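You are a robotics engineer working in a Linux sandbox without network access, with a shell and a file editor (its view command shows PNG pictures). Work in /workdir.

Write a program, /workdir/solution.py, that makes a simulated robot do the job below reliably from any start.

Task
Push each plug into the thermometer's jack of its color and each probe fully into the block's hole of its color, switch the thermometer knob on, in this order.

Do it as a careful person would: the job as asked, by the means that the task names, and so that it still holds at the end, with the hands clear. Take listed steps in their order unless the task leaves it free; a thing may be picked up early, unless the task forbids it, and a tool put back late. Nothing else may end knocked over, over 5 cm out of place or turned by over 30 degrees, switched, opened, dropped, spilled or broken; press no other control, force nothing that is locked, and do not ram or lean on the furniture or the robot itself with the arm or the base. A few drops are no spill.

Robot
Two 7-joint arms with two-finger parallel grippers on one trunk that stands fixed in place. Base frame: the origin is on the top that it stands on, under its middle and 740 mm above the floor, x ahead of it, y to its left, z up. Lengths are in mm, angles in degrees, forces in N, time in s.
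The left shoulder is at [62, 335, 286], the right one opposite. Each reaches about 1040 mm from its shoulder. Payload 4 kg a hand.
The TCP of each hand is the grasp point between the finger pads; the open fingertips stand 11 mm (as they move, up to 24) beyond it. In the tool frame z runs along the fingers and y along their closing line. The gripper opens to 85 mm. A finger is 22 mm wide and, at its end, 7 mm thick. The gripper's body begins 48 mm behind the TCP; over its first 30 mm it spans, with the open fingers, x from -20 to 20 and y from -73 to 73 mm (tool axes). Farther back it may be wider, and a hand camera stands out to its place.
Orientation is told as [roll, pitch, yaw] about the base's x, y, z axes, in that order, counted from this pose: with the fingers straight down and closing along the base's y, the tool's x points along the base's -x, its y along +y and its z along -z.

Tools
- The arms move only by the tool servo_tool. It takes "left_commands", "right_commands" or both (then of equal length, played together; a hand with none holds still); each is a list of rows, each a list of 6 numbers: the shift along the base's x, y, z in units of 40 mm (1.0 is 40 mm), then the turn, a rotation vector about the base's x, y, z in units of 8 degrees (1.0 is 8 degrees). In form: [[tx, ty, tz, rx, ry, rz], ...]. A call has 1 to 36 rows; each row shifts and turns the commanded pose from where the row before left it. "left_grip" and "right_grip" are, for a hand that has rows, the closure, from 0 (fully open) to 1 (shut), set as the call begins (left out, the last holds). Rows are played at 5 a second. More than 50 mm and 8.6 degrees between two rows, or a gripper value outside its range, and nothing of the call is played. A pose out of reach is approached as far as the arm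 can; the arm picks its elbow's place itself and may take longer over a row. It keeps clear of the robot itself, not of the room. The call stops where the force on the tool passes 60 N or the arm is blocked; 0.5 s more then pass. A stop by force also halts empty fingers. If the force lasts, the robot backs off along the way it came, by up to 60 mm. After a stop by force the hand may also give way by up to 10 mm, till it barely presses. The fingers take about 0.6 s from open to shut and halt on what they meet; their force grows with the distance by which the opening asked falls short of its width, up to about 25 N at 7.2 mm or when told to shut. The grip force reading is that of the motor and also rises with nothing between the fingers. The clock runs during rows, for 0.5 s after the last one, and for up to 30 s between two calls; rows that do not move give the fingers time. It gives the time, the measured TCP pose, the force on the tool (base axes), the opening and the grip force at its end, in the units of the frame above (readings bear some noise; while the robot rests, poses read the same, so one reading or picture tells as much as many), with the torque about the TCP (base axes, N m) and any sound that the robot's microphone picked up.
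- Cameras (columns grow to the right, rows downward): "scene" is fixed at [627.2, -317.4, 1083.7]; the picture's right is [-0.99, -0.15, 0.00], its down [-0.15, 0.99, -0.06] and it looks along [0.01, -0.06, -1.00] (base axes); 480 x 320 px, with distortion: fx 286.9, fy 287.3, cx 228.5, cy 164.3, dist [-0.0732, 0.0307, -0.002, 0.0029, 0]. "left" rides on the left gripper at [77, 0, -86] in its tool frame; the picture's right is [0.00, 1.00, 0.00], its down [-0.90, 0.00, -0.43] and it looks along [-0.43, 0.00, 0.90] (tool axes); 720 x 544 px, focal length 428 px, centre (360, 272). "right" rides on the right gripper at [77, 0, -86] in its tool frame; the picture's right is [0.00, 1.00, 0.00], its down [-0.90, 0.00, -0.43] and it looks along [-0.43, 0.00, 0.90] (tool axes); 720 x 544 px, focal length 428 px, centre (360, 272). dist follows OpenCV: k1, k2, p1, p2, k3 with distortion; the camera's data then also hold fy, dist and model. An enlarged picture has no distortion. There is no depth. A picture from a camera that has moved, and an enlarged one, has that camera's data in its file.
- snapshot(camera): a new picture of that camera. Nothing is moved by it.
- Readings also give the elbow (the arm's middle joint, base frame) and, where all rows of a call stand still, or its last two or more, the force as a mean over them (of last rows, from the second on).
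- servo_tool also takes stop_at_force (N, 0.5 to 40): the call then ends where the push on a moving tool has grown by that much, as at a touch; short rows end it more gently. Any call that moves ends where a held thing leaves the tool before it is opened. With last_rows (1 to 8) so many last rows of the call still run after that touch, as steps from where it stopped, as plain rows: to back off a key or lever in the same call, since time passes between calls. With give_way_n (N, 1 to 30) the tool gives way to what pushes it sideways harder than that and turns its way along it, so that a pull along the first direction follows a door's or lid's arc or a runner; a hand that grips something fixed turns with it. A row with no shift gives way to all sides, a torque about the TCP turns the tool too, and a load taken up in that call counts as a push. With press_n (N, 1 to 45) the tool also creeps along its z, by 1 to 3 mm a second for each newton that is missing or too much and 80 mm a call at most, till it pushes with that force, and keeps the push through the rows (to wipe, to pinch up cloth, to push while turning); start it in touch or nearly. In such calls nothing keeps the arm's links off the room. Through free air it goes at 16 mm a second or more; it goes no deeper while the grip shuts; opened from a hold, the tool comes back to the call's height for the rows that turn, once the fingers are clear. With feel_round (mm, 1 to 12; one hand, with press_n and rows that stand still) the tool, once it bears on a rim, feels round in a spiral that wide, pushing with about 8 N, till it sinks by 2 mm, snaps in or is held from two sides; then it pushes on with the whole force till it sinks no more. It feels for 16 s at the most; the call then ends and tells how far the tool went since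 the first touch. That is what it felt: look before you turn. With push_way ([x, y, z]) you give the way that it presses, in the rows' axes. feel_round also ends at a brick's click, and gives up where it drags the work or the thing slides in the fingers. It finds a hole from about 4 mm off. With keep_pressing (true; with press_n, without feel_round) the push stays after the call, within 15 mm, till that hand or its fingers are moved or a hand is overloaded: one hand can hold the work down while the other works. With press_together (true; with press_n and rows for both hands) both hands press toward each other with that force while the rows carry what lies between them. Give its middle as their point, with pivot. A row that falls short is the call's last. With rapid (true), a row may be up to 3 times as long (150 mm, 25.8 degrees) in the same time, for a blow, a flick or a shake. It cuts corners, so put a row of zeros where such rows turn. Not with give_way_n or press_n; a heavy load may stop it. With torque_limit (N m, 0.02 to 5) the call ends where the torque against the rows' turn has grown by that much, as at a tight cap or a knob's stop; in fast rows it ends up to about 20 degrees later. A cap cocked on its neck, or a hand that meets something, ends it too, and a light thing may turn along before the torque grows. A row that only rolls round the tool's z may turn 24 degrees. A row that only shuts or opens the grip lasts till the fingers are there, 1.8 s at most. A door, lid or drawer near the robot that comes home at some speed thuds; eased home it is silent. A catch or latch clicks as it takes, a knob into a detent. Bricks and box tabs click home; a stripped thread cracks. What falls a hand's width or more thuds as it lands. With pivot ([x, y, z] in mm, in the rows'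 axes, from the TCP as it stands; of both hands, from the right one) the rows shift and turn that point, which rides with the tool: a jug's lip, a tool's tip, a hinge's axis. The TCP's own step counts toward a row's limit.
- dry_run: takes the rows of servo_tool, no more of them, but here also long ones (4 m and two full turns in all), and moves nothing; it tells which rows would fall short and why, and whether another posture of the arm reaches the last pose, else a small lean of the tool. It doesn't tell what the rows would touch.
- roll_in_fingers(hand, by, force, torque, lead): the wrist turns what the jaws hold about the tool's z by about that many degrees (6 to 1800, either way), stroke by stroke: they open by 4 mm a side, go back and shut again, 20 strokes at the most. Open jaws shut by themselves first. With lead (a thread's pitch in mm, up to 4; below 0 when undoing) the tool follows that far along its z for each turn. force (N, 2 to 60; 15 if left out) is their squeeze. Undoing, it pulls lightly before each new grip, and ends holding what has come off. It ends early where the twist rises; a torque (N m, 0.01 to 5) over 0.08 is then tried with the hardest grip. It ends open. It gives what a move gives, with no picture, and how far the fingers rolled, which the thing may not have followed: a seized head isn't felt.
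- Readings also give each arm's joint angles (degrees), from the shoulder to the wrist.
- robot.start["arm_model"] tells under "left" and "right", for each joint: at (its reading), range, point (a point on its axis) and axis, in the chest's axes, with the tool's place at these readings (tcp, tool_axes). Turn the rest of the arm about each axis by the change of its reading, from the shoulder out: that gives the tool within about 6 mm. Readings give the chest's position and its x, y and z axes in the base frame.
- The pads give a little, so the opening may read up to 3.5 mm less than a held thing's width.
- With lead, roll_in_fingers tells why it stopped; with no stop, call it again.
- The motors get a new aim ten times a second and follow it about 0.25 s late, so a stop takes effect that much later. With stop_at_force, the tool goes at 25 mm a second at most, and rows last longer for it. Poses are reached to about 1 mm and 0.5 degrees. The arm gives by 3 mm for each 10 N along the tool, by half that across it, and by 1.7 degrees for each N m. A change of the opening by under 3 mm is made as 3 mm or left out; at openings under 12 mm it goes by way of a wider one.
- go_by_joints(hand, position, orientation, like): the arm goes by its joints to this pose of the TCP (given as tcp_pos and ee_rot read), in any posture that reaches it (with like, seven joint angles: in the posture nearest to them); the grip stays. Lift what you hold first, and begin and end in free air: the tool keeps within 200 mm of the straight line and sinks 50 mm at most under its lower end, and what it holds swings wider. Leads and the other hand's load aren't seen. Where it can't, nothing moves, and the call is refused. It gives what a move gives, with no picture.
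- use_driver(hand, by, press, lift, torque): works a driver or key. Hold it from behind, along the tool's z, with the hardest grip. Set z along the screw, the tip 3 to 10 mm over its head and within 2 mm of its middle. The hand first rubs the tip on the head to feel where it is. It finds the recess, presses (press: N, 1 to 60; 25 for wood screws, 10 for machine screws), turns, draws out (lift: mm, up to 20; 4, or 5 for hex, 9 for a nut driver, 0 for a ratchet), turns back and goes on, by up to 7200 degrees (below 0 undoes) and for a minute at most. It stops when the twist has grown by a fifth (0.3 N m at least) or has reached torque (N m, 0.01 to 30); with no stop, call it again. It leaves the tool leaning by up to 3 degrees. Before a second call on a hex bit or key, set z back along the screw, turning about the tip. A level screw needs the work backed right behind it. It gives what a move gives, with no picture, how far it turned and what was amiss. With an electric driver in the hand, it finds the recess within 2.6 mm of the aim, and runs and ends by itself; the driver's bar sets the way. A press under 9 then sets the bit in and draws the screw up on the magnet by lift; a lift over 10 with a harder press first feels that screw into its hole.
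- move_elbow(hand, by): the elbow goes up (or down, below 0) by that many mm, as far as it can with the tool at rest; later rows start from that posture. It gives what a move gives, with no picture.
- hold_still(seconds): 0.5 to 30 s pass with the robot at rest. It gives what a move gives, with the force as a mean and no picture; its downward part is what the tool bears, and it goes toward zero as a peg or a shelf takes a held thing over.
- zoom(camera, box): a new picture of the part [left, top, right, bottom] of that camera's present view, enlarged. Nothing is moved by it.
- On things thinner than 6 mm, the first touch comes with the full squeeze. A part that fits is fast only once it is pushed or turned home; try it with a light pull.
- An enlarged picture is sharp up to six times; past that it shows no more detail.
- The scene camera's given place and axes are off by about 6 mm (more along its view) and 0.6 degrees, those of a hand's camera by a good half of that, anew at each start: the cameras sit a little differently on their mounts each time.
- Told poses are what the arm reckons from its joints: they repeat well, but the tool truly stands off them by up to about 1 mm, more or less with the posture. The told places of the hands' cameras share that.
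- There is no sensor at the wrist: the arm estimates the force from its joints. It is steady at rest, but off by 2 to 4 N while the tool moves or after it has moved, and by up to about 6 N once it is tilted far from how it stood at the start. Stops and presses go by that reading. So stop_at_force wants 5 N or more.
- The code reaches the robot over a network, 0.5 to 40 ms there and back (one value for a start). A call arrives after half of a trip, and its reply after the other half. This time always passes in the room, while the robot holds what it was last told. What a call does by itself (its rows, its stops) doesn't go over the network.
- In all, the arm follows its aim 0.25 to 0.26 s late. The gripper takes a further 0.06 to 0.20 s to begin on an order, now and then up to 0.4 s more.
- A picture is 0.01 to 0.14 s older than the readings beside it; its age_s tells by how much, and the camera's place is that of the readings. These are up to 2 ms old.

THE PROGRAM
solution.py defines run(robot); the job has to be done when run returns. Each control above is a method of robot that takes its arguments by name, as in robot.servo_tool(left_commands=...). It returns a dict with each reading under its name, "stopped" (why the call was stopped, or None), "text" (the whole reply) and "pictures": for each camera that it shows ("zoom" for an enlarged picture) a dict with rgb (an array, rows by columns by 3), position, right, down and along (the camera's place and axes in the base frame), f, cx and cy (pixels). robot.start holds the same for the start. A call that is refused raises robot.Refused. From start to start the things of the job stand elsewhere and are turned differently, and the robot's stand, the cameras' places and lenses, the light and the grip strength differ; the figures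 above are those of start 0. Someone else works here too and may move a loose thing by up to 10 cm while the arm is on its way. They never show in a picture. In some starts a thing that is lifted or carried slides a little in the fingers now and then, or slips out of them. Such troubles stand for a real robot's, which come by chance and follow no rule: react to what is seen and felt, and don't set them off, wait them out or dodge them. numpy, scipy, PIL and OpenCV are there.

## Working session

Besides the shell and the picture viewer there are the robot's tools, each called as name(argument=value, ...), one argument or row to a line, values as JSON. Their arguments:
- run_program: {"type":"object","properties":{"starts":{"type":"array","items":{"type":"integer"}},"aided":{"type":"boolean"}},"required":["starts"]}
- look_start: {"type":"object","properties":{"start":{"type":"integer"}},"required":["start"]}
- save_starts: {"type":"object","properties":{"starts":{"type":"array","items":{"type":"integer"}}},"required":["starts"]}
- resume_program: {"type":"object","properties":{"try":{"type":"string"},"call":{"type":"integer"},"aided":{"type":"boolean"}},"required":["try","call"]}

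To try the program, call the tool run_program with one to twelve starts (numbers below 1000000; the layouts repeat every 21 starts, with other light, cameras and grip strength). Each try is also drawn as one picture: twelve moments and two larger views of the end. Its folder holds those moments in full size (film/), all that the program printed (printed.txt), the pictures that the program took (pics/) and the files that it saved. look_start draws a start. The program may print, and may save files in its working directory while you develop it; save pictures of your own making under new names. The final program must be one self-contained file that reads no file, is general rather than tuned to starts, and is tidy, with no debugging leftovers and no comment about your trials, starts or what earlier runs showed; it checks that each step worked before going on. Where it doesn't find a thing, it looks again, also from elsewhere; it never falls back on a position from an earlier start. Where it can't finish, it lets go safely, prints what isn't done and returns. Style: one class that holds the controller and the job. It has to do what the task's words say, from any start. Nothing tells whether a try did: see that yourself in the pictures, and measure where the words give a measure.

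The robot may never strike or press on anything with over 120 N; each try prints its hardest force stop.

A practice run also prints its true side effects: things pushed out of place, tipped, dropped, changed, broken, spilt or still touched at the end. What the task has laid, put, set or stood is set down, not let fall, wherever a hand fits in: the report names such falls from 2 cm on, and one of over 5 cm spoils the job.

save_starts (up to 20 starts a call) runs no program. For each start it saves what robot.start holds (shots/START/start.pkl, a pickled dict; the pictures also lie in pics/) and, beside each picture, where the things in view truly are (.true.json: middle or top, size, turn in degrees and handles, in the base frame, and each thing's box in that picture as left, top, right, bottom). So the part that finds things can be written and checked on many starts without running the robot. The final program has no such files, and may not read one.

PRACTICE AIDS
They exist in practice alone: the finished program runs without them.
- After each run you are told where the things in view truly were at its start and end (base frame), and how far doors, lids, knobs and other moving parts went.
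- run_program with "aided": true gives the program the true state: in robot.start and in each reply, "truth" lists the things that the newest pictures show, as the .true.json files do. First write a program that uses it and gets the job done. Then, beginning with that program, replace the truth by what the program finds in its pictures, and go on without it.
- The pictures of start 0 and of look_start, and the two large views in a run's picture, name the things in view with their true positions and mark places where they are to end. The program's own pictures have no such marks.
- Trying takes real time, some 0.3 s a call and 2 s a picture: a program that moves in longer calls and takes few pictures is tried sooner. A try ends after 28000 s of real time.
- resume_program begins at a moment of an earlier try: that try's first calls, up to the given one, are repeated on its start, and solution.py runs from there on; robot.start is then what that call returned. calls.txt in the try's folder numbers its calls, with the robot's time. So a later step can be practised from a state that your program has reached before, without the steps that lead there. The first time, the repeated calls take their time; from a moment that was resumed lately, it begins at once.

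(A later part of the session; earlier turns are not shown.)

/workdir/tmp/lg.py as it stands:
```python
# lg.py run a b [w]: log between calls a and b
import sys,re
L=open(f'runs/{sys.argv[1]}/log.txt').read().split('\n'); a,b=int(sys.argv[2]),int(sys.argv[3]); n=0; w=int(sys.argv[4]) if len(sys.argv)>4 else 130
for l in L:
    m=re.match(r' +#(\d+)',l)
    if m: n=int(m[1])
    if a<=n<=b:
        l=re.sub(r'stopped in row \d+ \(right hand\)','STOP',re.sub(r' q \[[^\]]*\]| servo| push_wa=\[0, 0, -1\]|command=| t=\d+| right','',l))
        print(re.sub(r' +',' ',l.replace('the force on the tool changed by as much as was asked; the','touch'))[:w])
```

```bash
cd /workdir && cat src/a_head.py src/a2_init.py src/d_move.py
```

```text
"""Plugs five leads into a thermometer, stands their probes in a block and switches it on.

The right arm does the work and finds everything with its hand camera. A plug or probe (a
"part") is gripped from above with the hand leaning toward its cord, so that it can be stood
upright with the hand clear of the work. A part that lies out of reach for that grip is first
fetched and laid down in front of the thermometer. Lengths are in mm and angles in degrees.
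"""
from collections import Counter
from contextlib import suppress
from itertools import product
from types import SimpleNamespace as Record

import cv2
import numpy as np
from scipy.optimize import least_squares
from scipy.spatial.transform import Rotation

UP = np.array([0.0, 0.0, 1.0])


class ThermometerJob:
    # Each colour's hue, its tolerance and its vividness, in log-chroma.
    COLOURS = {"red": (8, 26, 0.62), "yellow": (265, 32, 0.42), "green": (200, 36, 0.50),
               "blue": (132, 28, 0.40), "purple": (70, 32, 0.50)}
    # Blurred against wood, these colours pass through grey and lose so many pixels at an edge.
    THINNING = {"blue": 0.7}
    # The parts: radius and half length of the body, length of the pin or needle, the depth down to
    # which that is loose in its socket, and the height of the rear end over the rack when the
    # part is home, as seen and as felt.
    PARTS = {"plug": Record(radius=6.0, half=14.0, pin=14.0, loose=3.0, height=28.5, felt=27.3),
             "probe": Record(radius=7.0, half=20.0, pin=70.0, loose=22.0, height=39.2, felt=39.2)}
    # Length of the cone in which a needle ends.
    POINT = 5.0
    # Thermometer and block: height, and reach in front of and behind the row of sockets.
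    RACKS = {"plug": Record(top=34.0, front=84.0, back=20.0),
             "probe": Record(top=80.0, front=30.0, back=30.0)}
    RACK_HALF, SOCKET_STEP, DISC_RADIUS = 115.0, 42.0, 14.0
    KNOB_PLACE, KNOB_TOP = (78.0, -52.0), 53.0
    TABLE_DEPTH = 425.0
    # How far apart a lead's ends may be with its cord slack, and how high the parts are carried.
    SLACK_REACH, CARRY_HEIGHT = 255.0, {"plug": 110.0, "probe": 190.0}
    # How far a lead hangs down from its held probe, and its length from plug to needle point.
    HANGING, LEAD = 415.0, 475.0
    # How far a row lowers a tip that feels its way; a probe tilts in the pads if it lands hard.
    FEELING_STEP = {"plug": 3.0, "probe": 1.2}
    # The hand camera, the middle of the pads and the fingertips' lower corner, in the tool frame.
    CAMERA, PADS, CORNER = np.array([[77.0, 0.0, -86.0], [0.0, 0.0, 14.0], [-11.0, 0.0, 24.0]])
    # The tool's axes where its orientation reads zero.
    DOWNWARD = np.diag([-1.0, 1.0, -1.0])
    # A part that sticks in its socket is rocked through these tilts: away from the hand, and sideways.
    ROCKING = ((1.5, 0), (4, 0), (7, 0), (2, 2.5), (2, -2.5), (-2, 0), (-5, 0), (1.5, 0))

    class Setback(Exception):
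        """A step did not work out and has to be tried afresh."""

    def __init__(self, robot):
        self.robot = robot
        model = robot.start["arm_model"]["right"]
        joints = np.array(model["point"] + [model["tcp"]]) + robot.start["chest position"]
        self.shoulder = np.array([*joints[0, :2], joints[1, 2]])
        self.upper, self.fore, self.hand = np.linalg.norm(np.diff(joints[1::2], axis=0), axis=1)
        self.links = list(zip(joints, np.array(model["axis"]), model["at"]))
        self.mount, self.offsets = np.zeros(6), np.zeros(7)
        self.table, self.span, self.overview = None, None, []
        self.held, self.held_width, self.upward = None, 0.0, None
        self.unloaded, self.snapped = np.zeros(3), False
        self.racks, self.loose, self.sources, self.missed = {}, {}, {}, []
        # A part counts as seated once it stands in its socket, and as home once felt to be fully in.
        self.seated, self.home, self.from_right = set(), set(), set()
        self.slants, self.pulls, self.regrips, self.switched_on = {}, Counter(), Counter(), False
        self.troubles = self.Setback, robot.Refused, ValueError
        self.read(robot.start)

    # ------------------------------------------------------------------ reach and clearance

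    def posture(self, pose, spare=0.0):
        """Joint angles for a pose with the forearm unrolled; None near a limit or singularity."""
        tcp, axes = pose
        line = tcp - self.hand * axes[:, 2] - self.shoulder
        reach = np.linalg.norm(line)
        if not 300 < reach < self.upper + self.fore - 9 - spare:
            return None
        at_shoulder, at_wrist = (np.degrees(np.arccos((a * a + reach ** 2 - b * b) / (2 * a * reach)))
                                 for a, b in ((self.upper, self.fore), (self.fore, self.upper)))
        bend = self.angle_between(line, axes[:, 2]) - at_wrist
        if not -40 < bend < 112 - spare / 2:
            return None
        hinge = self.unit(np.cross(line, axes[:, 2]))
        arm = self.turn(hinge, -at_shoulder) @ line / reach
        roll = np.degrees(np.arctan2(axes[:, 0] @ hinge, -axes[:, 1] @ hinge))
        if abs(roll) > 160 - spare or arm[2] < -0.2:
            return None
        swing = self.bearing(arm)
        twist = np.degrees(np.arctan2(hinge @ np.cross(self.heading(swing + 90), arm),
                                      hinge @ self.heading(swing + 90)))
        return np.array([swing, self.angle_between(arm, UP), twist, at_shoulder + at_wrist, 0, bend, roll])

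    def strain(self, pose):
        """A cost for poses close to the shoulder, or with the wrist straight or rolled far."""
        joints = self.posture(pose)
        return 1.5 * max(0, joints[3] - 108) + 0.5 * max(0, 10 - joints[5]) + max(0, -100 - joints[6])

    def hand_balls(self, opening):
        """Balls (x, y, z, radius in the tool frame) that cover the fingers, and the rest."""
        tip, half = self.finger_reach(opening), opening / 2
        fingers = [(x, side * (half + 3.5), tip - z, 4.5)
                   for x, side, z in product((-7, 0, 7), (-1, 1), (4, 12, 20, 28))]
        body = [(0, side * y, z, radius) for side in (-1, 1) for y, z, radius in (
            (half + 9, tip - 32, 12), (half + 17, tip - 54, 14), (half / 2 + 38, -55, 15),
            (52, -74, 17), (24, -68, 21), (0, -68, 21))]
        body += [(x, y, z, 6) for x, y, z in product((75, 93), (-9, 9), (-106, -84))]
        body += [(58, y, -148, 26) for y in (-26, 0, 26)]
        body += [(-42, y, z, 15) for y, z in product((-10, 10), (-97, -120))]
        body += [(0, 0, -z, 46) for z in range(125, 330, 40)]
        return np.array(fingers, float), np.array(body, float)

    def rod_distance(self, points, part, tail=10.0):
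        """How far points are from the surface of a part and of a straight `tail` of its cord."""
        size = self.PARTS[part.kind]
        offset = points - part.centre
        along = offset @ part.axis
        return np.min([np.linalg.norm(offset - np.clip(along, low, high)[:, None] * part.axis, axis=1) - radius
                       for low, high, radius in ((3 - size.half, size.half, size.radius),
                                                 (-size.half - size.pin, size.half + tail, 2.2))], 0)

    def clearance(self, pose, balls, table=True):
        """The least gap between balls on the tool and the table, wall, racks and seated parts."""
        points = pose[0] + balls[:, :3] @ pose[1].T
        gaps = [points[:, 2] if table else np.full(len(points), np.inf)]
        if self.table:
            inward = (points - self.table.front) @ self.table.inward
            gaps.append(self.TABLE_DEPTH - inward)
            # Nothing is known of the room beside the table, so the arm does not stretch out there.
            gaps.append(np.maximum(inward + 110, 850 - np.linalg.norm((points - self.shoulder)[:, :2], axis=1)))
        boxes = [(self.on_rack(rack, 0, (rack.back - rack.front) / 2), rack.yaw, self.RACK_HALF,
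                  (rack.back + rack.front) / 2, rack.top) for rack in self.racks.values()]
        if "plug" in self.racks:
            meter = self.racks["plug"]
            boxes.append((self.on_rack(meter, *self.KNOB_PLACE), meter.yaw, 8, 15, self.KNOB_TOP))
        for centre, yaw, length, width, top in boxes:
            local = np.abs((points - centre) @ self.turn(UP, yaw)) - (length, width, 0)
            local[:, 2] = points[:, 2] - top
            gaps.append(np.linalg.norm(np.maximum(local, 0), axis=1) + np.minimum(local.max(1), 0))
        gaps += [self.rod_distance(points, self.seated_part(*name)) for name in self.seated]
        return float((np.min(gaps, 0) - balls[:, 3]).min())

    @staticmethod
    def between(start, end, about, step, turn=7.5):
        """Poses from after `start` up to `end` that carry the tool's point `about` straight."""
        first, last = (tcp + axes @ about for tcp, axes in (start, end))
        spin = Rotation.from_matrix(end[1] @ start[1].T).as_rotvec(degrees=True)
        length = np.linalg.norm(last - first) + np.radians(np.linalg.norm(spin)) * np.linalg.norm(about)
        count = int(max(1, np.ceil(length / step), np.ceil(np.linalg.norm(spin) / turn)))
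        shares = np.arange(1, count + 1) / count
        turned = Rotation.from_rotvec(np.outer(shares, spin), degrees=True).as_matrix() @ start[1]
        return [(first + share * (last - first) - axes @ about, axes) for share, axes in zip(shares, turned)]

    def drawn_in(self, poses, about, centre, limit):
        """The poses, shifted level so that the tool's point `about` strays no farther from
        `centre` than `limit`, or than it is in the first or last of them."""
        offsets = [tcp + axes @ about - centre for tcp, axes in poses]
        limit = max(limit, np.linalg.norm(offsets[0]), np.linalg.norm(offsets[-1]))
        excess = [np.linalg.norm(offset[:2]) - np.sqrt(max(limit ** 2 - offset[2] ** 2, 0)) for offset in offsets]
        return [(tcp - max(over, 0) * self.unit(offset * (1, 1, 0)), axes)
                for (tcp, axes), offset, over in zip(poses, offsets, excess)]

    def raised(self, pose, level, draw, ease):
        """A pose lifted to `level`, drawn toward the shoulder and eased toward an unbent wrist."""
        tcp, axes = pose
        lift, outward = max(level - tcp[2], 0), self.unit((tcp - self.shoulder) * (1, 1, 0))
        easy = self.unit(outward / 2 - UP)
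        tilt = self.turn(self.unit(np.cross(axes[:, 2], easy)),
                         ease * min(lift / 80, 1) * self.angle_between(axes[:, 2], easy))
        return tcp + lift * UP - outward * min(draw, lift / 2), tilt @ axes

    def route(self, goal, height):
        """Poses that lead to the goal at `height` or as much above it as needed; None if none."""
        start, balls = (self.tcp, self.axes), np.vstack(self.hand_balls(self.opening))
        if self.held:
            size = self.PARTS[self.held.kind]
            rod = self.held.centre + np.outer(np.linspace(2 - size.half - size.pin, size.half, 9), self.held.axis)
            balls = np.vstack([balls, np.c_[rod, np.full(9, 3.0)]])
        margin = min(8.0, self.clearance(start, balls) - 1.5, self.clearance(goal, balls) - 1.5)
        middle = (start[0] + goal[0]) / 2
        outward = self.unit((middle - self.shoulder) * (1, 1, 0))
        upright = (self.shoulder * (1, 1, 0) + outward * min(540, (middle - self.shoulder) @ outward)
                   + middle[2] * UP, self.leaning(outward, UP, 0))
        for ease, via, rise, draw in product((0, 0.4, 0.8), ([], [upright]), (0, 30, 70, 120, 180), (0, 60)):
            level = max(height, min(start[0][2], goal[0][2])) + rise
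            stops = [start] + [self.raised(pose, level, draw, ease) for pose in [start] + via + [goal]] + [goal]
            poses = [start] + [pose for a, b in zip(stops, stops[1:]) if a[0] is not b[0]
                               for pose in self.between(a, b, np.zeros(3), 22 if self.held else 36)]
            poses = self.drawn_in(poses, -self.hand * UP, self.shoulder, self.upper + self.fore - 25)
            if self.held and (self.held.colour, "plug") in self.seated:
                poses = self.drawn_in(poses, self.held.centre + 30 * self.held.axis,
                                      self.socket(self.racks["plug"], self.held.colour) + 40 * UP, self.SLACK_REACH)
            poses = [pose for a, b in zip(poses, poses[1:]) for pose in self.between(a, b, np.zeros(3), 45, 8)]
            joints = [self.posture(pose) for pose in poses]
            wound = np.sum(self.wrap(np.diff([self.bearing(axes[:, 1]) for _, axes in poses])))
            if (all(q is not None for q in joints[6:] + joints[-1:]) and not (self.held and abs(wound) > 240)
                    and np.all(np.abs(np.diff([q[6] for q in joints if q is not None])) < 60)
                    and all(self.clearance(pose, balls) >= margin for pose in poses)):
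                return poses
        return None

    # ------------------------------------------------------------------ motion

    def read(self, reply):
        self.opening, self.joints = reply["right_grip_width"], reply["right_joint angles"]
        self.force, self.hinges = np.array(reply["right_force"], float), self.joint_axes(self.joints)
        axes = Rotation.from_euler("xyz", reply["right_ee_rot"], degrees=True).as_matrix() @ self.DOWNWARD
        self.tcp, self.axes = self.corrected((np.array(reply["right_tcp_pos"]), axes), self.hinges, self.offsets)
        return reply

    def play(self, poses, rest=0, **options):
        """Leads the tool through poses, then rests for some rows. Returns the last reply."""
        rows, (tcp, axes) = [], (self.tcp, self.axes)
        for pose in poses:
            spin = Rotation.from_matrix(pose[1] @ axes.T).as_rotvec(degrees=True)
            rows.append([*((pose[0] - tcp) / 40).tolist(), *(spin / 8).tolist()])
            tcp, axes = pose
        rows += [[0.0] * 6] * rest
        for first in range(0, len(rows), 36):
            reply = self.read(self.robot.servo_tool(right_commands=rows[first:first + 36], **options))
            self.snapped |= "snap" in reply["text"]
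            if reply["stopped"]:
                break
        return reply

    def move(self, pose, step=20.0, about=(0.0, 0.0, 0.0), **options):
        return self.play(self.between((self.tcp, self.axes), pose, np.array(about), step), **options)

    def shift(self, offset, step=20.0, **options):
        return self.move((self.tcp + offset, self.axes), step, **options)

    def settle(self, pose, about):
        """Moves to a pose and trims what the arm misses sideways at the tool's point `about`."""
        self.move(pose, about=about, rest=1)
        for _ in range(2):
            miss = (pose[0] + pose[1] @ about - self.tcp - self.axes @ about) * (1, 1, 0)
            if np.linalg.norm(miss) < 0.8:
                break
            self.shift(miss, rest=1)

    def open_to(self, width):
        return self.play([], rest=3, right_grip=float(np.clip(1 - width / 85, 0, 1)))

    def load(self):
        """How hard the hand bears down, against the reading before it last felt its way down."""
        return self.force[2] - self.unloaded[2]

    def press(self, force, poses=(), rest=6, **options):
        self.play(poses, rest, press_n=float(np.clip(force + self.unloaded[2], 1, 45)), push_way=[0, 0, -1], **options)

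    def ease_off(self):
        """Takes back a press, which otherwise outlasts its call."""
        self.press(3)

    def lower(self, depth, early, step=3.0):
        """Lowers the hand till it touches something. True if it did.

        The force reading can jump as the arm sets off, so a touch in the first `early` mm
        only counts when it comes again.
        """
        top, self.unloaded = self.tcp[2], self.force
        for _ in range(3):
            touched = self.shift((top - depth - self.tcp[2]) * UP, step, stop_at_force=6)["stopped"]
            if not touched or top - self.tcp[2] > early:
                break
        return bool(touched)

    def travel(self, goal, height=0.0):
        """Goes to a pose by a clear route."""
        for _ in range(5):
            poses = self.route(goal, height)
            if poses:
                stopped = self.play(poses, rest=1)["stopped"] or ""
                if not stopped and 2 < np.linalg.norm(self.tcp - goal[0]) < 12:
                    self.move(goal, rest=1)
                self.check_hold()
                if np.linalg.norm(self.tcp - goal[0]) < 5 and np.trace(self.axes.T @ goal[1]) > 2.997:
                    return
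                # A tug of the cord reads as if the part had left the fingers.
                if "left the tool" in stopped:
                    continue
            elif self.held:
                break
            self.unwind(self.tcp * (1, 1, 0) + max(self.tcp[2], 190) * UP, self.axes)
        raise self.Setback("the hand does not get where it is sent")

    def unwind(self, tcp, axes):
        """Lifts the hand and takes it to a pose, or near it, with the arm in its usual posture."""
        self.shift(max(0, 190 - self.tcp[2]) * UP)
        if abs(self.joints[2]) > 45:
            with suppress(self.robot.Refused):
                self.read(self.robot.move_elbow(hand="right", by=300))
        angles = Rotation.from_matrix(axes @ self.DOWNWARD).as_euler("xyz", degrees=True)
        for draw in (0, 60, 120):
            place = tcp + draw * self.unit((self.shoulder - tcp) * (1, 1, 0))
            joints = self.posture((place, axes))
            if joints is None:
                continue
            for like in (joints.tolist(), self.joints):
                with suppress(self.robot.Refused):
                    self.read(self.robot.go_by_joints(hand="right", position=place.tolist(),
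                                                      orientation=angles.tolist(), like=like))
                    return

    def go_home(self):
        """Takes the empty hand high over the table's edge, and the arm into its usual posture."""
        outward = self.unit((self.racks["plug"].centre - self.shoulder) * (1, 1, 0))
        home = self.shoulder + 560 * outward + 40 * UP, self.leaning(UP, -outward, 48)
        with suppress(self.Setback):
            self.travel(home, self.safe_height())
        if np.abs(self.posture(home) - self.joints).max() > 45:
            self.unwind(*home)

    def holding(self):
        return bool(self.held) and self.opening > 0.6 * self.held_width - 1.1

    def check_hold(self):
        if self.held and not self.holding():
            raise self.Setback("it slipped from the fingers")

    # ------------------------------------------------------------------ looking about

    def look(self):
        return self.view_of(self.robot.snapshot(camera="right")["pictures"]["right"])

    def look_closely(self, view, point):
        """An enlarged picture of a point of the tool frame, which an ordinary view helps to aim."""
        x, y = self.project(view, view.tool[0] + view.tool[1] @ point).round().astype(int).tolist()
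        y = min(y, view.shade.shape[0] - 45)
        return self.view_of(self.robot.zoom(camera="right", box=[x - 60, y - 45, x + 60, y + 45])["pictures"]["zoom"])

    def safe_height(self):
        """How high the empty hand travels to pass over the cords of what is seated."""
        return max([120.0] + [self.RACKS[kind].top + 150 for _, kind in self.seated])

    def look_at(self, target, distance, tilt=12.0, swing=0.0):
        """Takes a picture of a place from about that distance, tilt and swing round it."""
        _, lift, swivel, _, roll, bend, _ = self.joints
        if self.racks and (lift < -10 or abs(swivel) > 60 or abs(roll) > 90 or bend < 0):
            self.go_home()
        home = self.table.yaw - 90 if self.table else self.bearing(self.shoulder - target)
        balls = np.vstack(self.hand_balls(self.opening))
        choices = product((0, 40, 90, 160), (0, -12, 12, 24), (0, -25, 25, -50, 50, -75))
        for farther, steeper, aside in sorted(choices, key=lambda c: c[0] / 3 + abs(c[1]) + abs(c[2]) / 3):
            side, slant = self.heading(home + swing + aside), np.radians(tilt + steeper)
            axes = self.leaning(UP, side, 74.5 - tilt - steeper)
            camera = target + (distance + farther) * (UP * np.cos(slant) + side * np.sin(slant))
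            pose = camera - axes @ self.CAMERA, axes
            if (self.posture(pose, 10) is not None and self.clearance(pose, balls) > 30
                    and self.route(pose, self.safe_height())):
                self.travel(pose, self.safe_height())
                return self.look()
        raise self.Setback("no place to look from")

    def update_racks(self, view):
        """Measures anew the racks that the view shows, and returns their kinds."""
        seen = set()
        for kind, rack in self.racks.items():
            for half in (10, 130):
                found = self.find_rack(view, kind, rack.centre, half, rack)
                found = found and self.refine_rack(view, found)
                if found:
                    self.racks[kind] = found
                    seen.add(kind)
                    break
        return seen

    def survey(self):
        """Finds the thermometer, the block and the table, and calibrates the hand camera."""
        for direction in (5, -20, 30, 5):
            target = (self.shoulder + 520 * self.heading(direction)) * (1, 1, 0)
            view = self.look_at(target, 520, 10 if direction else 25)
            racks = {kind: self.find_rack(view, kind, target, 320) for kind in self.RACKS}
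            table = all(racks.values()) and self.find_table(view, racks["plug"])
            if table:
                break
        else:
            raise self.Setback("the thermometer and the block are not to be seen")
        self.racks, self.table = racks, table
        middle = sum(rack.centre for rack in racks.values()) / 2
        views = [view] + [self.look_at(middle, *stance)
                          for stance in ((300, 15, 0), (300, 8, 45), (280, 25, -60), (240, 42, 0))]
        for kind, rack in racks.items():
            found = filter(None, (self.find_rack(view, kind, rack.centre, 60) for view in views))
            self.racks[kind] = max(found, key=lambda seen: seen.faintest)
        mount, offsets, error = self.calibrate(views)
        if error > 0.6 or min(rack.faintest for rack in self.racks.values()) < 0.4:
            raise self.Setback("the pictures of the sockets do not agree")
        self.mount, self.offsets = mount, offsets
        for view in views:
            view.origin, view.axes = self.mounted(view, mount, offsets)
        self.play([], rest=1)
        self.update_racks(views[1])
        self.table = self.find_table(views[0], self.racks["plug"]) or self.table

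    def note_parts(self, view, colours):
        """Remembers where the view shows loose parts, and returns the names of those."""
        found = {}
        for colour in colours:
            for part in reversed(self.find_parts(view, colour)):
                found[colour, part.kind] = part
        self.loose.update(found)
        return set(found)

    def table_point(self, along, inward):
        """A point of the table, measured along it from the thermometer and in from its edge."""
        middle = (self.racks["plug"].centre - self.table.front) @ self.table.along
        return self.table.front + (middle + along) * self.table.along + inward * self.table.inward

    def sweep(self, wanted, looks=1):
        """Looks over the table, part by part, till all the wanted parts have been seen."""
        self.loose, self.overview = {}, []
        for along, inward, distance, tilt, swing in ((-90, 190, 460, 8, 0), (230, 180, 430, 15, -30),
                                                     (0, 230, 380, 0, 0), (-200, 200, 380, 15, 40),
                                                     (380, 220, 400, 20, -45), (0, 80, 380, 25, 0)):
            view = self.look_at(self.table_point(along, inward), distance, tilt, swing)
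            self.update_racks(view)
            self.note_parts(view, self.COLOURS)
            self.overview.append(view)
            if set(wanted) <= set(self.loose) and len(self.overview) >= looks:
                break
```

```bash
cd /workdir && export PYTHONPATH=$PYTHONPATH:tmp && python3 tmp/ev2.py 042_start118 042_start99 042_start93 | cut -c1-3500; cat src/z_dev.py; cat src/x_film.py; cat tmp/ov.py | head -60
```

```text
042_start118 
25 purple plug 44 seat snap out=1.5 felt=0.7 
74 green plug 96 seat snap out=0 felt=0.3 
125 yellow plug 147 lay(764,62,15) 161 seat snap out=1 felt=0.1 
192 red plug 217 lay(764,62,-0) 236 seat snap out=-0.5 felt=0.3 
265 red probe park 284 lay(502,71,21) 
287 yellow probe park 294 examine 
299 blue plug 319 lay(744,62,-0) 337 seat snap out=-1.5 felt=-0.0 
369 blue probe park 388 lay(809,57,166) 391 check_row out=-1 out=-0.5 out=0 out=-0.5 out=0.5 
394 green probe 408 seat arch1 pt=-0.3,-0.5 snap out=-1 felt=0.3 
442 purple probe 461 SNAG 461 lay(513,160,47) 478 lay(969,89,151) 492 seat arch-1 pt=0.6,0.1 out=2.5 out=4 snap felt=1.0 out=-1 felt=0.5 
541 blue probe 545 turn(green,-80) 557 turn(green,-80) 585 seat arch-1 597 brush 609 brush pt=0.6,-0.2 out=1.5 out=2 felt=3.5 out=2.5 felt=3.1 out=3.5 snap felt=3.7 out=2.5 felt=3.7 out=1 694 draw_out out=22 714 draw_out pop out=41 734 draw_out 742 seat arch-1 754 brush 767 brush pt=-0.2,1. snap out=-2 out=-1.5 felt=0.2 
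808 yellow probe 818 examine 823 tow 823 haul 827 !! haul_in there is no way to grip it 
827 yellow probe 837 examine 842 tow 842 haul 846 !! haul_in there is no way to grip it 
846 red probe 863 seat arch-1 pt=-0.,-0. snap out=0.5 out=-0.5 felt=0.1 
904 green probe out=-2 felt=Non out=-1.5 felt=2.2 out=-0.5 out=0.5 felt=2.9 out=0.5 out=-0.5 felt=1.1 
965 yellow probe 975 examine 980 tow 980 haul 984 !! haul_in there is no way to grip it 
984 yellow probe 994 examine 999 tow 999 haul 1003 !! haul_in there is no way to grip it 
1003 yellow probe 1013 examine 1018 tow 1018 haul 1022 !! haul_in there is no way to grip it 
1022 yellow probe 1032 examine 1037 tow 1037 haul 1041 !! haul_in there is no way to grip it
042_start99 
21 purple plug 39 seat snap out=2 felt=0.0 
69 green plug 90 seat snap out=0 felt=-0.0 
120 yellow plug 131 lift_clear 157 lay(875,189,81) 176 lay(760,60,0) 190 seat snap out=0 felt=-0.2 
219 red plug 244 lay(540,50,0) thud 259 examine 275 !! pick the fingers did not close on it alone 
275 red plug 293 examine 310 !! pick the fingers did not close on it alone 
310 red plug 328 examine 344 !! pick the fingers did not close on it alone 
344 red plug 365 examine 382 !! pick the fingers did not close on it alone 
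382 red plug 403 examine 420 !! pick the fingers did not close on it alone 
420 red plug 443 examine 460 !! pick the fingers did not close on it alone
042_start93 
18 purple plug 40 seat snap out=1 felt=-0.2 
70 green plug 93 seat snap out=-0.5 felt=-0.3 
124 yellow plug 146 seat snap out=-1 felt=-0.0 
175 red plug 188 lift_clear 213 lay(940,236,87) 233 lay(759,62,30) 249 seat snap out=-1.5 felt=0.0 
278 red probe park 297 lay(530,65,6) 
300 yellow probe park 319 lay(819,59,165) 
322 blue plug 342 lay(859,82,165) 357 seat feel snap out=-1 felt=-0.2 
385 blue probe park 405 lay(949,106,156) 408 check_row out=-0.5 out=-1.5 out=-1 out=-2 out=1 
411 green probe 425 seat arch-1 pt=0.2,0.1 snap out=-1 felt=0.2 
458 purple probe 477 seat arch-1 pt=0.5,-0.2 snap out=1 felt=-0.1 
509 blue probe 512 turn(purple,80) 540 seat arch1 pt=-0.6,-0.4 snap out=0 felt=0.1 
573 yellow probe 576 turn(green,80) 604 seat arch-1 pt=0.3,-0.6 snap out=0 out=-1.5 felt=-0.2 
644 red probe 647 turn(green,80) 659 turn(green,80) 671 turn(yellow,80) 696 seat arch1 pt=-0.5,-3.5 snap out=-1.5 out=0.5 felt=0.0 
744 green probe out=14.5 out=1 felt=0.4 
765 purple probe out=2 out=3 felt=2.9 out=3.5 out=3 felt=3.3 out=1 out=1 felt=-0.0 
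816 yellow probe out=-1 833 !! push_on_end the hand does not get where it is sent 
833 yellow probe 844 !! push_on_end the hand does not get where it is sent 
844 yellow probe 855 !! push_on_end the hand does not get where it is sent 
855 yellow probe 866 !! push_on_end the hand does not get where it is sent


# ---------------- dev wrapper
import time, functools, traceback, pickle
np.set_printoptions(precision=1, suppress=True, linewidth=220)
_U=np.array([1,-1,0])/2**.5;_V=np.array([1,1,0])/2**.5
def _uv(p): p=np.asarray(p,float); return np.array([p@_U,p@_V,p[2]])
_f=open('log.txt','w')
def LOG(*a): print(*a,file=_f,flush=True)
def _fmt(x):
    if isinstance(x,Record):
        d=vars(x)
        if 'axis' in d: return '<%s %s c=%s hd=%.0f sl=%.0f%s>'%(x.colour,x.kind,_uv(x.centre),ThermometerJob.wrap(ThermometerJob.bearing(x.axis)+45),np.degrees(np.arcsin(np.clip(x.axis[2],-1,1))),' m=%.2f'%x.misfit if 'misfit' in d else '')
        if 'lean' in d: return '<grip %d %d %d r%d cost %.0f>'%(x.lean,x.twist,x.slide,x.roll,d.get('cost',-1))
        if 'rays' in d: return '<view %s>'%d.get('n')
        if 'order' in d: return '<rack %s %s %.1f>'%(x.kind,_uv(x.centre),x.yaw+45)
    if isinstance(x,(tuple,list)): return '('+','.join(map(_fmt,x))+')'
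    if isinstance(x,np.ndarray) and x.shape==(3,): return str(_uv(x))
    if isinstance(x,float): return '%.2f'%x
    return str(x)
class _Robot:
    def __init__(s,r): s.r=r; s.n=0; s.start=r.start; s.Refused=r.Refused; s.truth={}
    def __getattr__(s,name):
        def call(**k):
            s.n+=1
            try: out=getattr(s.r,name)(**k)
            except s.r.Refused as e: LOG('    #%d REFUSED'%s.n,name,str(e)[:160]); raise
            for t in out.get('truth') or []: s.truth[t['name']]=t
            if 'right_tcp_pos' in out:
                kk={a:(len(b) if 'commands' in a else round(b,2) if isinstance(b,float) else b) for a,b in k.items()}
                LOG('    #%d t=%.0f'%(s.n,out['t']),name[:5],*['%s=%s'%(a.replace('right_','')[:7],b) for a,b in kk.items()],_uv(out['right_tcp_pos']),'q',np.round(out['right_joint angles']).astype(int),'F',_uv(out.get('right_mean force',out['right_force'])),'w',out['right_grip_width'],(out['stopped'] or '')[:90],*[l for l in out['text'].split('\n') if 'heard' in l])
            else: LOG('    #%d'%s.n,name,k.get('camera'))
            return out
        return call
def _wrap(name):
    f=getattr(ThermometerJob,name)
    @functools.wraps(f)
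    def g(self,*a,**k):
        if name in _ENTER: LOG('>',name,_fmt(a))
        try: r=f(self,*a,**k)
        except ThermometerJob.Setback as e:
            if not hasattr(e,'logged'): LOG('!!',name,e); e.logged=1
            raise
        if name in('look','look_closely'):
            r.n=self.robot.n; self._last=r.tool; LOG('  held',_fmt(self.held and self.in_room(self.held,r.tool))) if name!='look' else 0
            pickle.dump(dict(tcp=self.tcp,axes=self.axes,opening=self.opening,mount=self.mount,offsets=self.offsets,joints=self.joints,hinges=self.hinges,held=self.held,racks=dict(self.racks),seated=set(self.seated),home=set(self.home),sources=dict(self.sources),slants=dict(self.slants),table=self.table,span=self.span,from_right=set(self.from_right),loose=dict(self.loose),truth=dict(self.robot.truth)),open('state_%03d.pkl'%r.n,'wb'))
        elif name in _EXIT:
            LOG('<',name,_fmt(r))
            p=r[0] if name=='inspect' else r
            if isinstance(p,Record) and hasattr(p,'axis'):
                t=self.robot.truth.get(p.colour+' '+p.kind)
                if t: LOG('  truth',_uv(t['centre']),'hd',t['yaw']+135,'tilt',t.get('tilt'),'err',_uv(p.centre-p.axis*(2 if p.kind=='plug' else 30)-t['centre']))
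        if name=='touch_top':
            p=self.in_room(self.held,(self.tcp,self.axes)); h=self.held; tc=self._last[0]+self._last[1]@h.centre; ax=self._last[1]@h.axis
            t=self.robot.truth.get(p.colour+' '+p.kind)
            if t: LOG('  touched err',_uv(tc-ax*(2 if p.kind=='plug' else 30)-t['centre']))
        if name=='survey': LOG('mount',self.mount,self.offsets.round(2).tolist(),_fmt(list(self.racks.values())),self.table.yaw)
        if name=='sweep': LOG('loose',_fmt(list(self.loose.values())))
        return r
    setattr(ThermometerJob,name,g)
_ENTER="haul_in lift_clear survey examine park let_go push_on_end turn_part grip_standing take_out check_row clear_socket sweep brush draw_out inspect hover pick lay_down seat install switch_on tow go_home".split()
_EXIT='snagged entangled arch_side draw_out inspect examine push_on_end find_point choose_grip fit_held calibrate find_hole cords_near standing_out find_knob enter hover lead_order'.split()
for _n in set(_ENTER+_EXIT+['look','look_closely','touch_top']):
    if hasattr(ThermometerJob,_n): _wrap(_n)
def run(robot):
    t=time.time()
    try: ThermometerJob(_Robot(robot)).run()
    except Exception as e: print('ENDED',repr(e)[:80]); LOG(traceback.format_exc())
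    print('real %.0f s'%(time.time()-t))

_lift0,_travel0,_row0=ThermometerJob.lift_clear,ThermometerJob.travel,ThermometerJob.check_row
def _lift(self,c):
    self._film=True
    try: _lift0(self,c)
    finally: self._film=False
def _travel(self,*a):
    _travel0(self,*a)
    if getattr(self,'_film',0) and self.held: self.robot.snapshot(camera='scene')
ThermometerJob.lift_clear,ThermometerJob.travel=_lift,_travel

_run0=ThermometerJob.run
def _run(self):
    _run0(self); self.look_at(self.table_point(0,230),330,10)
ThermometerJob.run=_run
# ov.py scale cols pattern run...: rectified first picture after each log line matching pattern ('END' = last picture)
from rp import *
box=[a for a in sys.argv if a.startswith('box=')]; sys.argv=[a for a in sys.argv if a not in box]
u0,u1,w0,w1,z=map(int,box[0][4:].split(',')) if box else (-330,300,-200,170,0)
scale,cols,pat=float(sys.argv[1]),int(sys.argv[2]),sys.argv[3]; ims=[]
for run in sys.argv[4:]:
  L=open(f'runs/{run}/log.txt').read().split('\n')
  k=max(i for i,l in enumerate(L) if 'snapshot' in l); L.insert(k,'END')
  for i,l in enumerate(L):
    if re.match(pat,l):
        n=next(int(re.match(r' +#(\d+)',k)[1]) for k in L[i:] if 'snapshot' in k)
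        j,v=at(run,n); c=j.racks['plug'].centre+z*UP
        u,w=np.meshgrid(np.arange(u0,u1,1/scale),np.arange(w1,w0,-1/scale))
        g=c+u[...,None]*U+w[...,None]*V
        im=cv2.convertScaleAbs(j.sample(v,v.raw,g)[:,:,::-1].copy(),alpha=1.35); cv2.putText(im,f'{run[9:]}:{n} '+re.sub(r'\W+',' ',l),(3,12),0,0.45,(0,255,255),1); ims.append(im)
out(ims,cols)
```

```bash
cd /workdir && export PYTHONPATH=$PYTHONPATH:tmp && grep -n "snapshot" runs/042_start118/log.txt | awk '{print $2}' | tr '\n' ' ' | cut -c1-1500; echo; python3 tmp/lg.py 042_start118 285 299 170 | head -50; cat tmp/raw.py; cat tmp/rp.py
```

```text
#7 #13 #15 #17 #20 #23 #25 #28 #30 #32 #34 #37 #44 #46 #48 #66 #77 #80 #82 #84 #86 #89 #96 #98 #100 #117 #128 #131 #133 #135 #137 #140 #146 #152 #155 #161 #163 #165 #184 #196 #199 #201 #203 #205 #207 #210 #216 #226 #229 #236 #238 #240 #257 #269 #271 #273 #276 #282 #290 #292 #294 #296 #299 #302 #305 #307 #309 #312 #318 #328 #331 #337 #339 #341 #360 #373 #375 #377 #380 #386 #394 #397 #399 #402 #408 #410 #412 #414 #434 #446 #449 #451 #454 #461 #466 #469 #476 #483 #486 #492 #494 #496 #498 #516 #522 #533 #545 #557 #569 #572 #574 #576 #579 #585 #587 #589 #591 #603 #617 #640 #646 #657 #668 #679 #690 #711 #731 #744 #746 #748 #761 #774 #793 #797 #800 #811 #814 #816 #818 #820 #823 #825 #827 #830 #833 #835 #837 #839 #842 #844 #846 #849 #852 #854 #857 #863 #865 #867 #869 #889 #893 #896 #907 #919 #931 #935 #938 #950 #954 #957 #968 #971 #973 #975 #977 #980 #982 #984 #987 #990 #992 #994 #996 #999 #1001 #1003 #1006 #1009 #1011 #1013 #1015 #1018 #1020 #1022 #1025 #1028 #1030 #1032 #1034 #1037 #1039 #1041 #1044 

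 #285 12 stop_at=6 [503.8 71.9 24.3] F [ 1.3 -0.1 3.2] w 13.2 STOP: touch
 #286 3 grip=0.67 [503.8 71.9 24.3] F [ 1.1 -0.2 2.8] w 27.9 
 #287 4 [503.3 71.3 99.9] F [0.6 0.1 0.5] w 27.9 
> park ((yellow,probe))
 #288 3 grip=0.0 [503.5 71.4 99.7] F [0.7 0. 0.9] w 85.2 
> sweep (((yellow,probe)),2)
 #289 15 [615.2 92.5 345.8] F [-0.1 1.3 1.3] w 85.2 
 #290 snapshot
 #291 11 [868.5 66.2 301.2] F [0. 1.3 2. ] w 85.2 
 #292 snapshot
loose (<red probe c=[503.4 71. 7. ] hd=21 sl=0 m=0.07>,<green probe c=[445. 240.9 7. ] hd=2 sl=0 m=0.05>,<purple probe c=[513.9 160.8 7. ] hd=47 sl=0 m=0.06>,<yellow prob
> inspect ((yellow,probe))
 #293 9 [830.4 107.8 145.9] F [1.3 1.8 2.9] w 85.2 
 #294 snapshot
< inspect (<yellow probe c=[830.6 177.8 7. ] hd=88 sl=0 m=0.09>,<view 294>)
 truth [830.1 147.1 7. ] hd 268.0 tilt 90 err [-0.7 0.8 -0. ]
< choose_grip None
> examine (<yellow probe c=[830.6 177.8 7. ] hd=88 sl=0 m=0.09>,<view 294>)
 #295 12 [752. 111.1 123.5] F [2.5 1.9 2.7] w 85.2 
 #296 snapshot
> go_home ()
 #297 9 [693.2 182.9 325.9] F [0.9 0.7 1.1] w 85.2 
 #298 14 [873. 85. 123.4] F [-0.4 1.6 1.7] w 85.2 
 #299 snapshot
< examine None
> install ((blue,plug))
> clear_socket ((blue,plug))
# raw.py scale cols run:n,n ...
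import sys,cv2,numpy as np
from pv import pic
s,c=float(sys.argv[1]),int(sys.argv[2]); ims=[]
for a in sys.argv[3:]:
    r,ns=a.split(':')
    for n in ns.split(','):
        im=cv2.imread(pic(r,int(n))); im=(255*(im/255.)**0.75).astype(np.uint8); im=cv2.resize(im,(int(720*s),int(544*s)),interpolation=cv2.INTER_AREA); cv2.putText(im,f'{r[9:]}:{n}',(3,14),0,0.5,(0,255,255),1); ims.append(im)
while len(ims)%c: ims.append(ims[0]*0)
cv2.imwrite('tmp/a.png',np.vstack([np.hstack(ims[i:i+c]) for i in range(0,len(ims),c)]))
import sys,pickle,json,glob,re; sys.path.insert(0,'/workdir/tmp')
from job import *
from pv import pic
np.set_printoptions(precision=1,suppress=True,linewidth=200)
U=np.array([1,-1,0])/2**.5;V=np.array([1,1,0])/2**.5
def uv(p): p=np.asarray(p,float); return np.array([p@U,p@V,p[2]])
def xy(u,v,z): return U*u+V*v+UP*z
class _R: Refused=KeyError; start=pickle.load(open('/workdir/shots/0/start.pkl','rb'))
import functools
@functools.lru_cache(None)
def joints(run):
    Q={};q=None
    for l in open(f'runs/{run}/log.txt'):
        m=re.search(r' q \[([^]]*)\]',l)
        if m: q=np.array(m[1].split(),float)
        m=re.match(r' +#(\d+) (snap|zoom)',l)
        if m: Q[int(m[1])]=q
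    return Q
def states(run): return sorted(int(f.split('_')[-1][:-4]) for f in glob.glob(f'runs/{run}/state_*.pkl'))
def at(run,n,j=None):
    j=j or ThermometerJob(_R)
    s=pickle.load(open(f'runs/{run}/state_{int(n):03d}.pkl','rb')); vars(j).update(s)
    if 'hinges' not in s: j.joints=joints(run)[int(n)]; j.hinges=j.joint_axes(j.joints)
    f=pic(run,n); d=json.load(open(f[:-4]+'.json')); d={k:(np.array(v,float) if isinstance(v,list) else v) for k,v in d.items()}
    d['rgb']=cv2.imread(f)[:,:,::-1].copy(); v=j.view_of(d); v.raw=d['rgb']
    return j,v
def fmt(x): return '<%s %s %s hd=%.0f sl=%.1f m=%.2f>'%(x.colour,x.kind,uv(x.centre),ThermometerJob.wrap(ThermometerJob.bearing(x.axis)+45),np.degrees(np.arcsin(np.clip(x.axis[2],-1,1))),getattr(x,'misfit',0))
def tru(j,colour,kind):
    t=j.truth.get(colour+' '+kind); return t and 'truth %s hd=%.0f tilt=%s'%(uv(t['centre']),t['yaw']+135,t.get('tilt'))
def mid(p): return uv(p.centre-p.axis*(2 if p.kind=='plug' else 30))
BGR=dict(red=(0,0,255),yellow=(0,255,255),green=(0,255,0),blue=(255,120,0),purple=(255,0,200))
def show(j,v,parts=(),box=None,scale=1,mask=False):
    im=(255*(v.raw[:,:,::-1]/255.)**0.8).astype(np.uint8)
    if mask: im=np.clip(sum(v.masks[k][...,None]*np.array(BGR[k]) for k in BGR)+(1-v.open[...,None])*60,0,255).astype(np.uint8)
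    x0,y0,x1,y1=box or (0,0,720,544)
    im=cv2.resize(im[y0:y1,x0:x1],None,fx=scale,fy=scale,interpolation=cv2.INTER_CUBIC)
    rays=(v.rays[y0:y1,x0:x1]@v.axes.T).reshape(-1,3)
    for p in parts:
        for pin in(False,True):
            d=cv2.resize(j.outside(v.origin,rays,p,pin).reshape(y1-y0,x1-x0),im.shape[1::-1])
            cv2.drawContours(im,cv2.findContours((d<0).astype(np.uint8),cv2.RETR_LIST,cv2.CHAIN_APPROX_NONE)[0],-1,(255,255,0) if pin else (255,255,255),1)
    return im
def out(ims,cols=None):
    cols=cols or len(ims); ims=list(ims)
    while len(ims)%cols: ims.append(ims[0]*0)
    cv2.imwrite('tmp/a.png',np.vstack([np.hstack(ims[i:i+cols]) for i in range(0,len(ims),cols)]))
def picks(run):
    L=open(f'runs/{run}/log.txt').read().split('\n')
    for i,l in enumerate(L):
        m=re.match(r'> pick \(<(\w+) (\w+).*<view (\d+)>,<grip (\S+) (\S+) (\S+)',l)
        if m:
            n=[re.match(r' +#(\d+) snap',k) for k in L[i+1:i+8]]; n=[k for k in n if k]
            if n: yield m[1],m[2],int(m[3]),int(n[0][1]),tuple(map(int,m.groups()[3:]))
```

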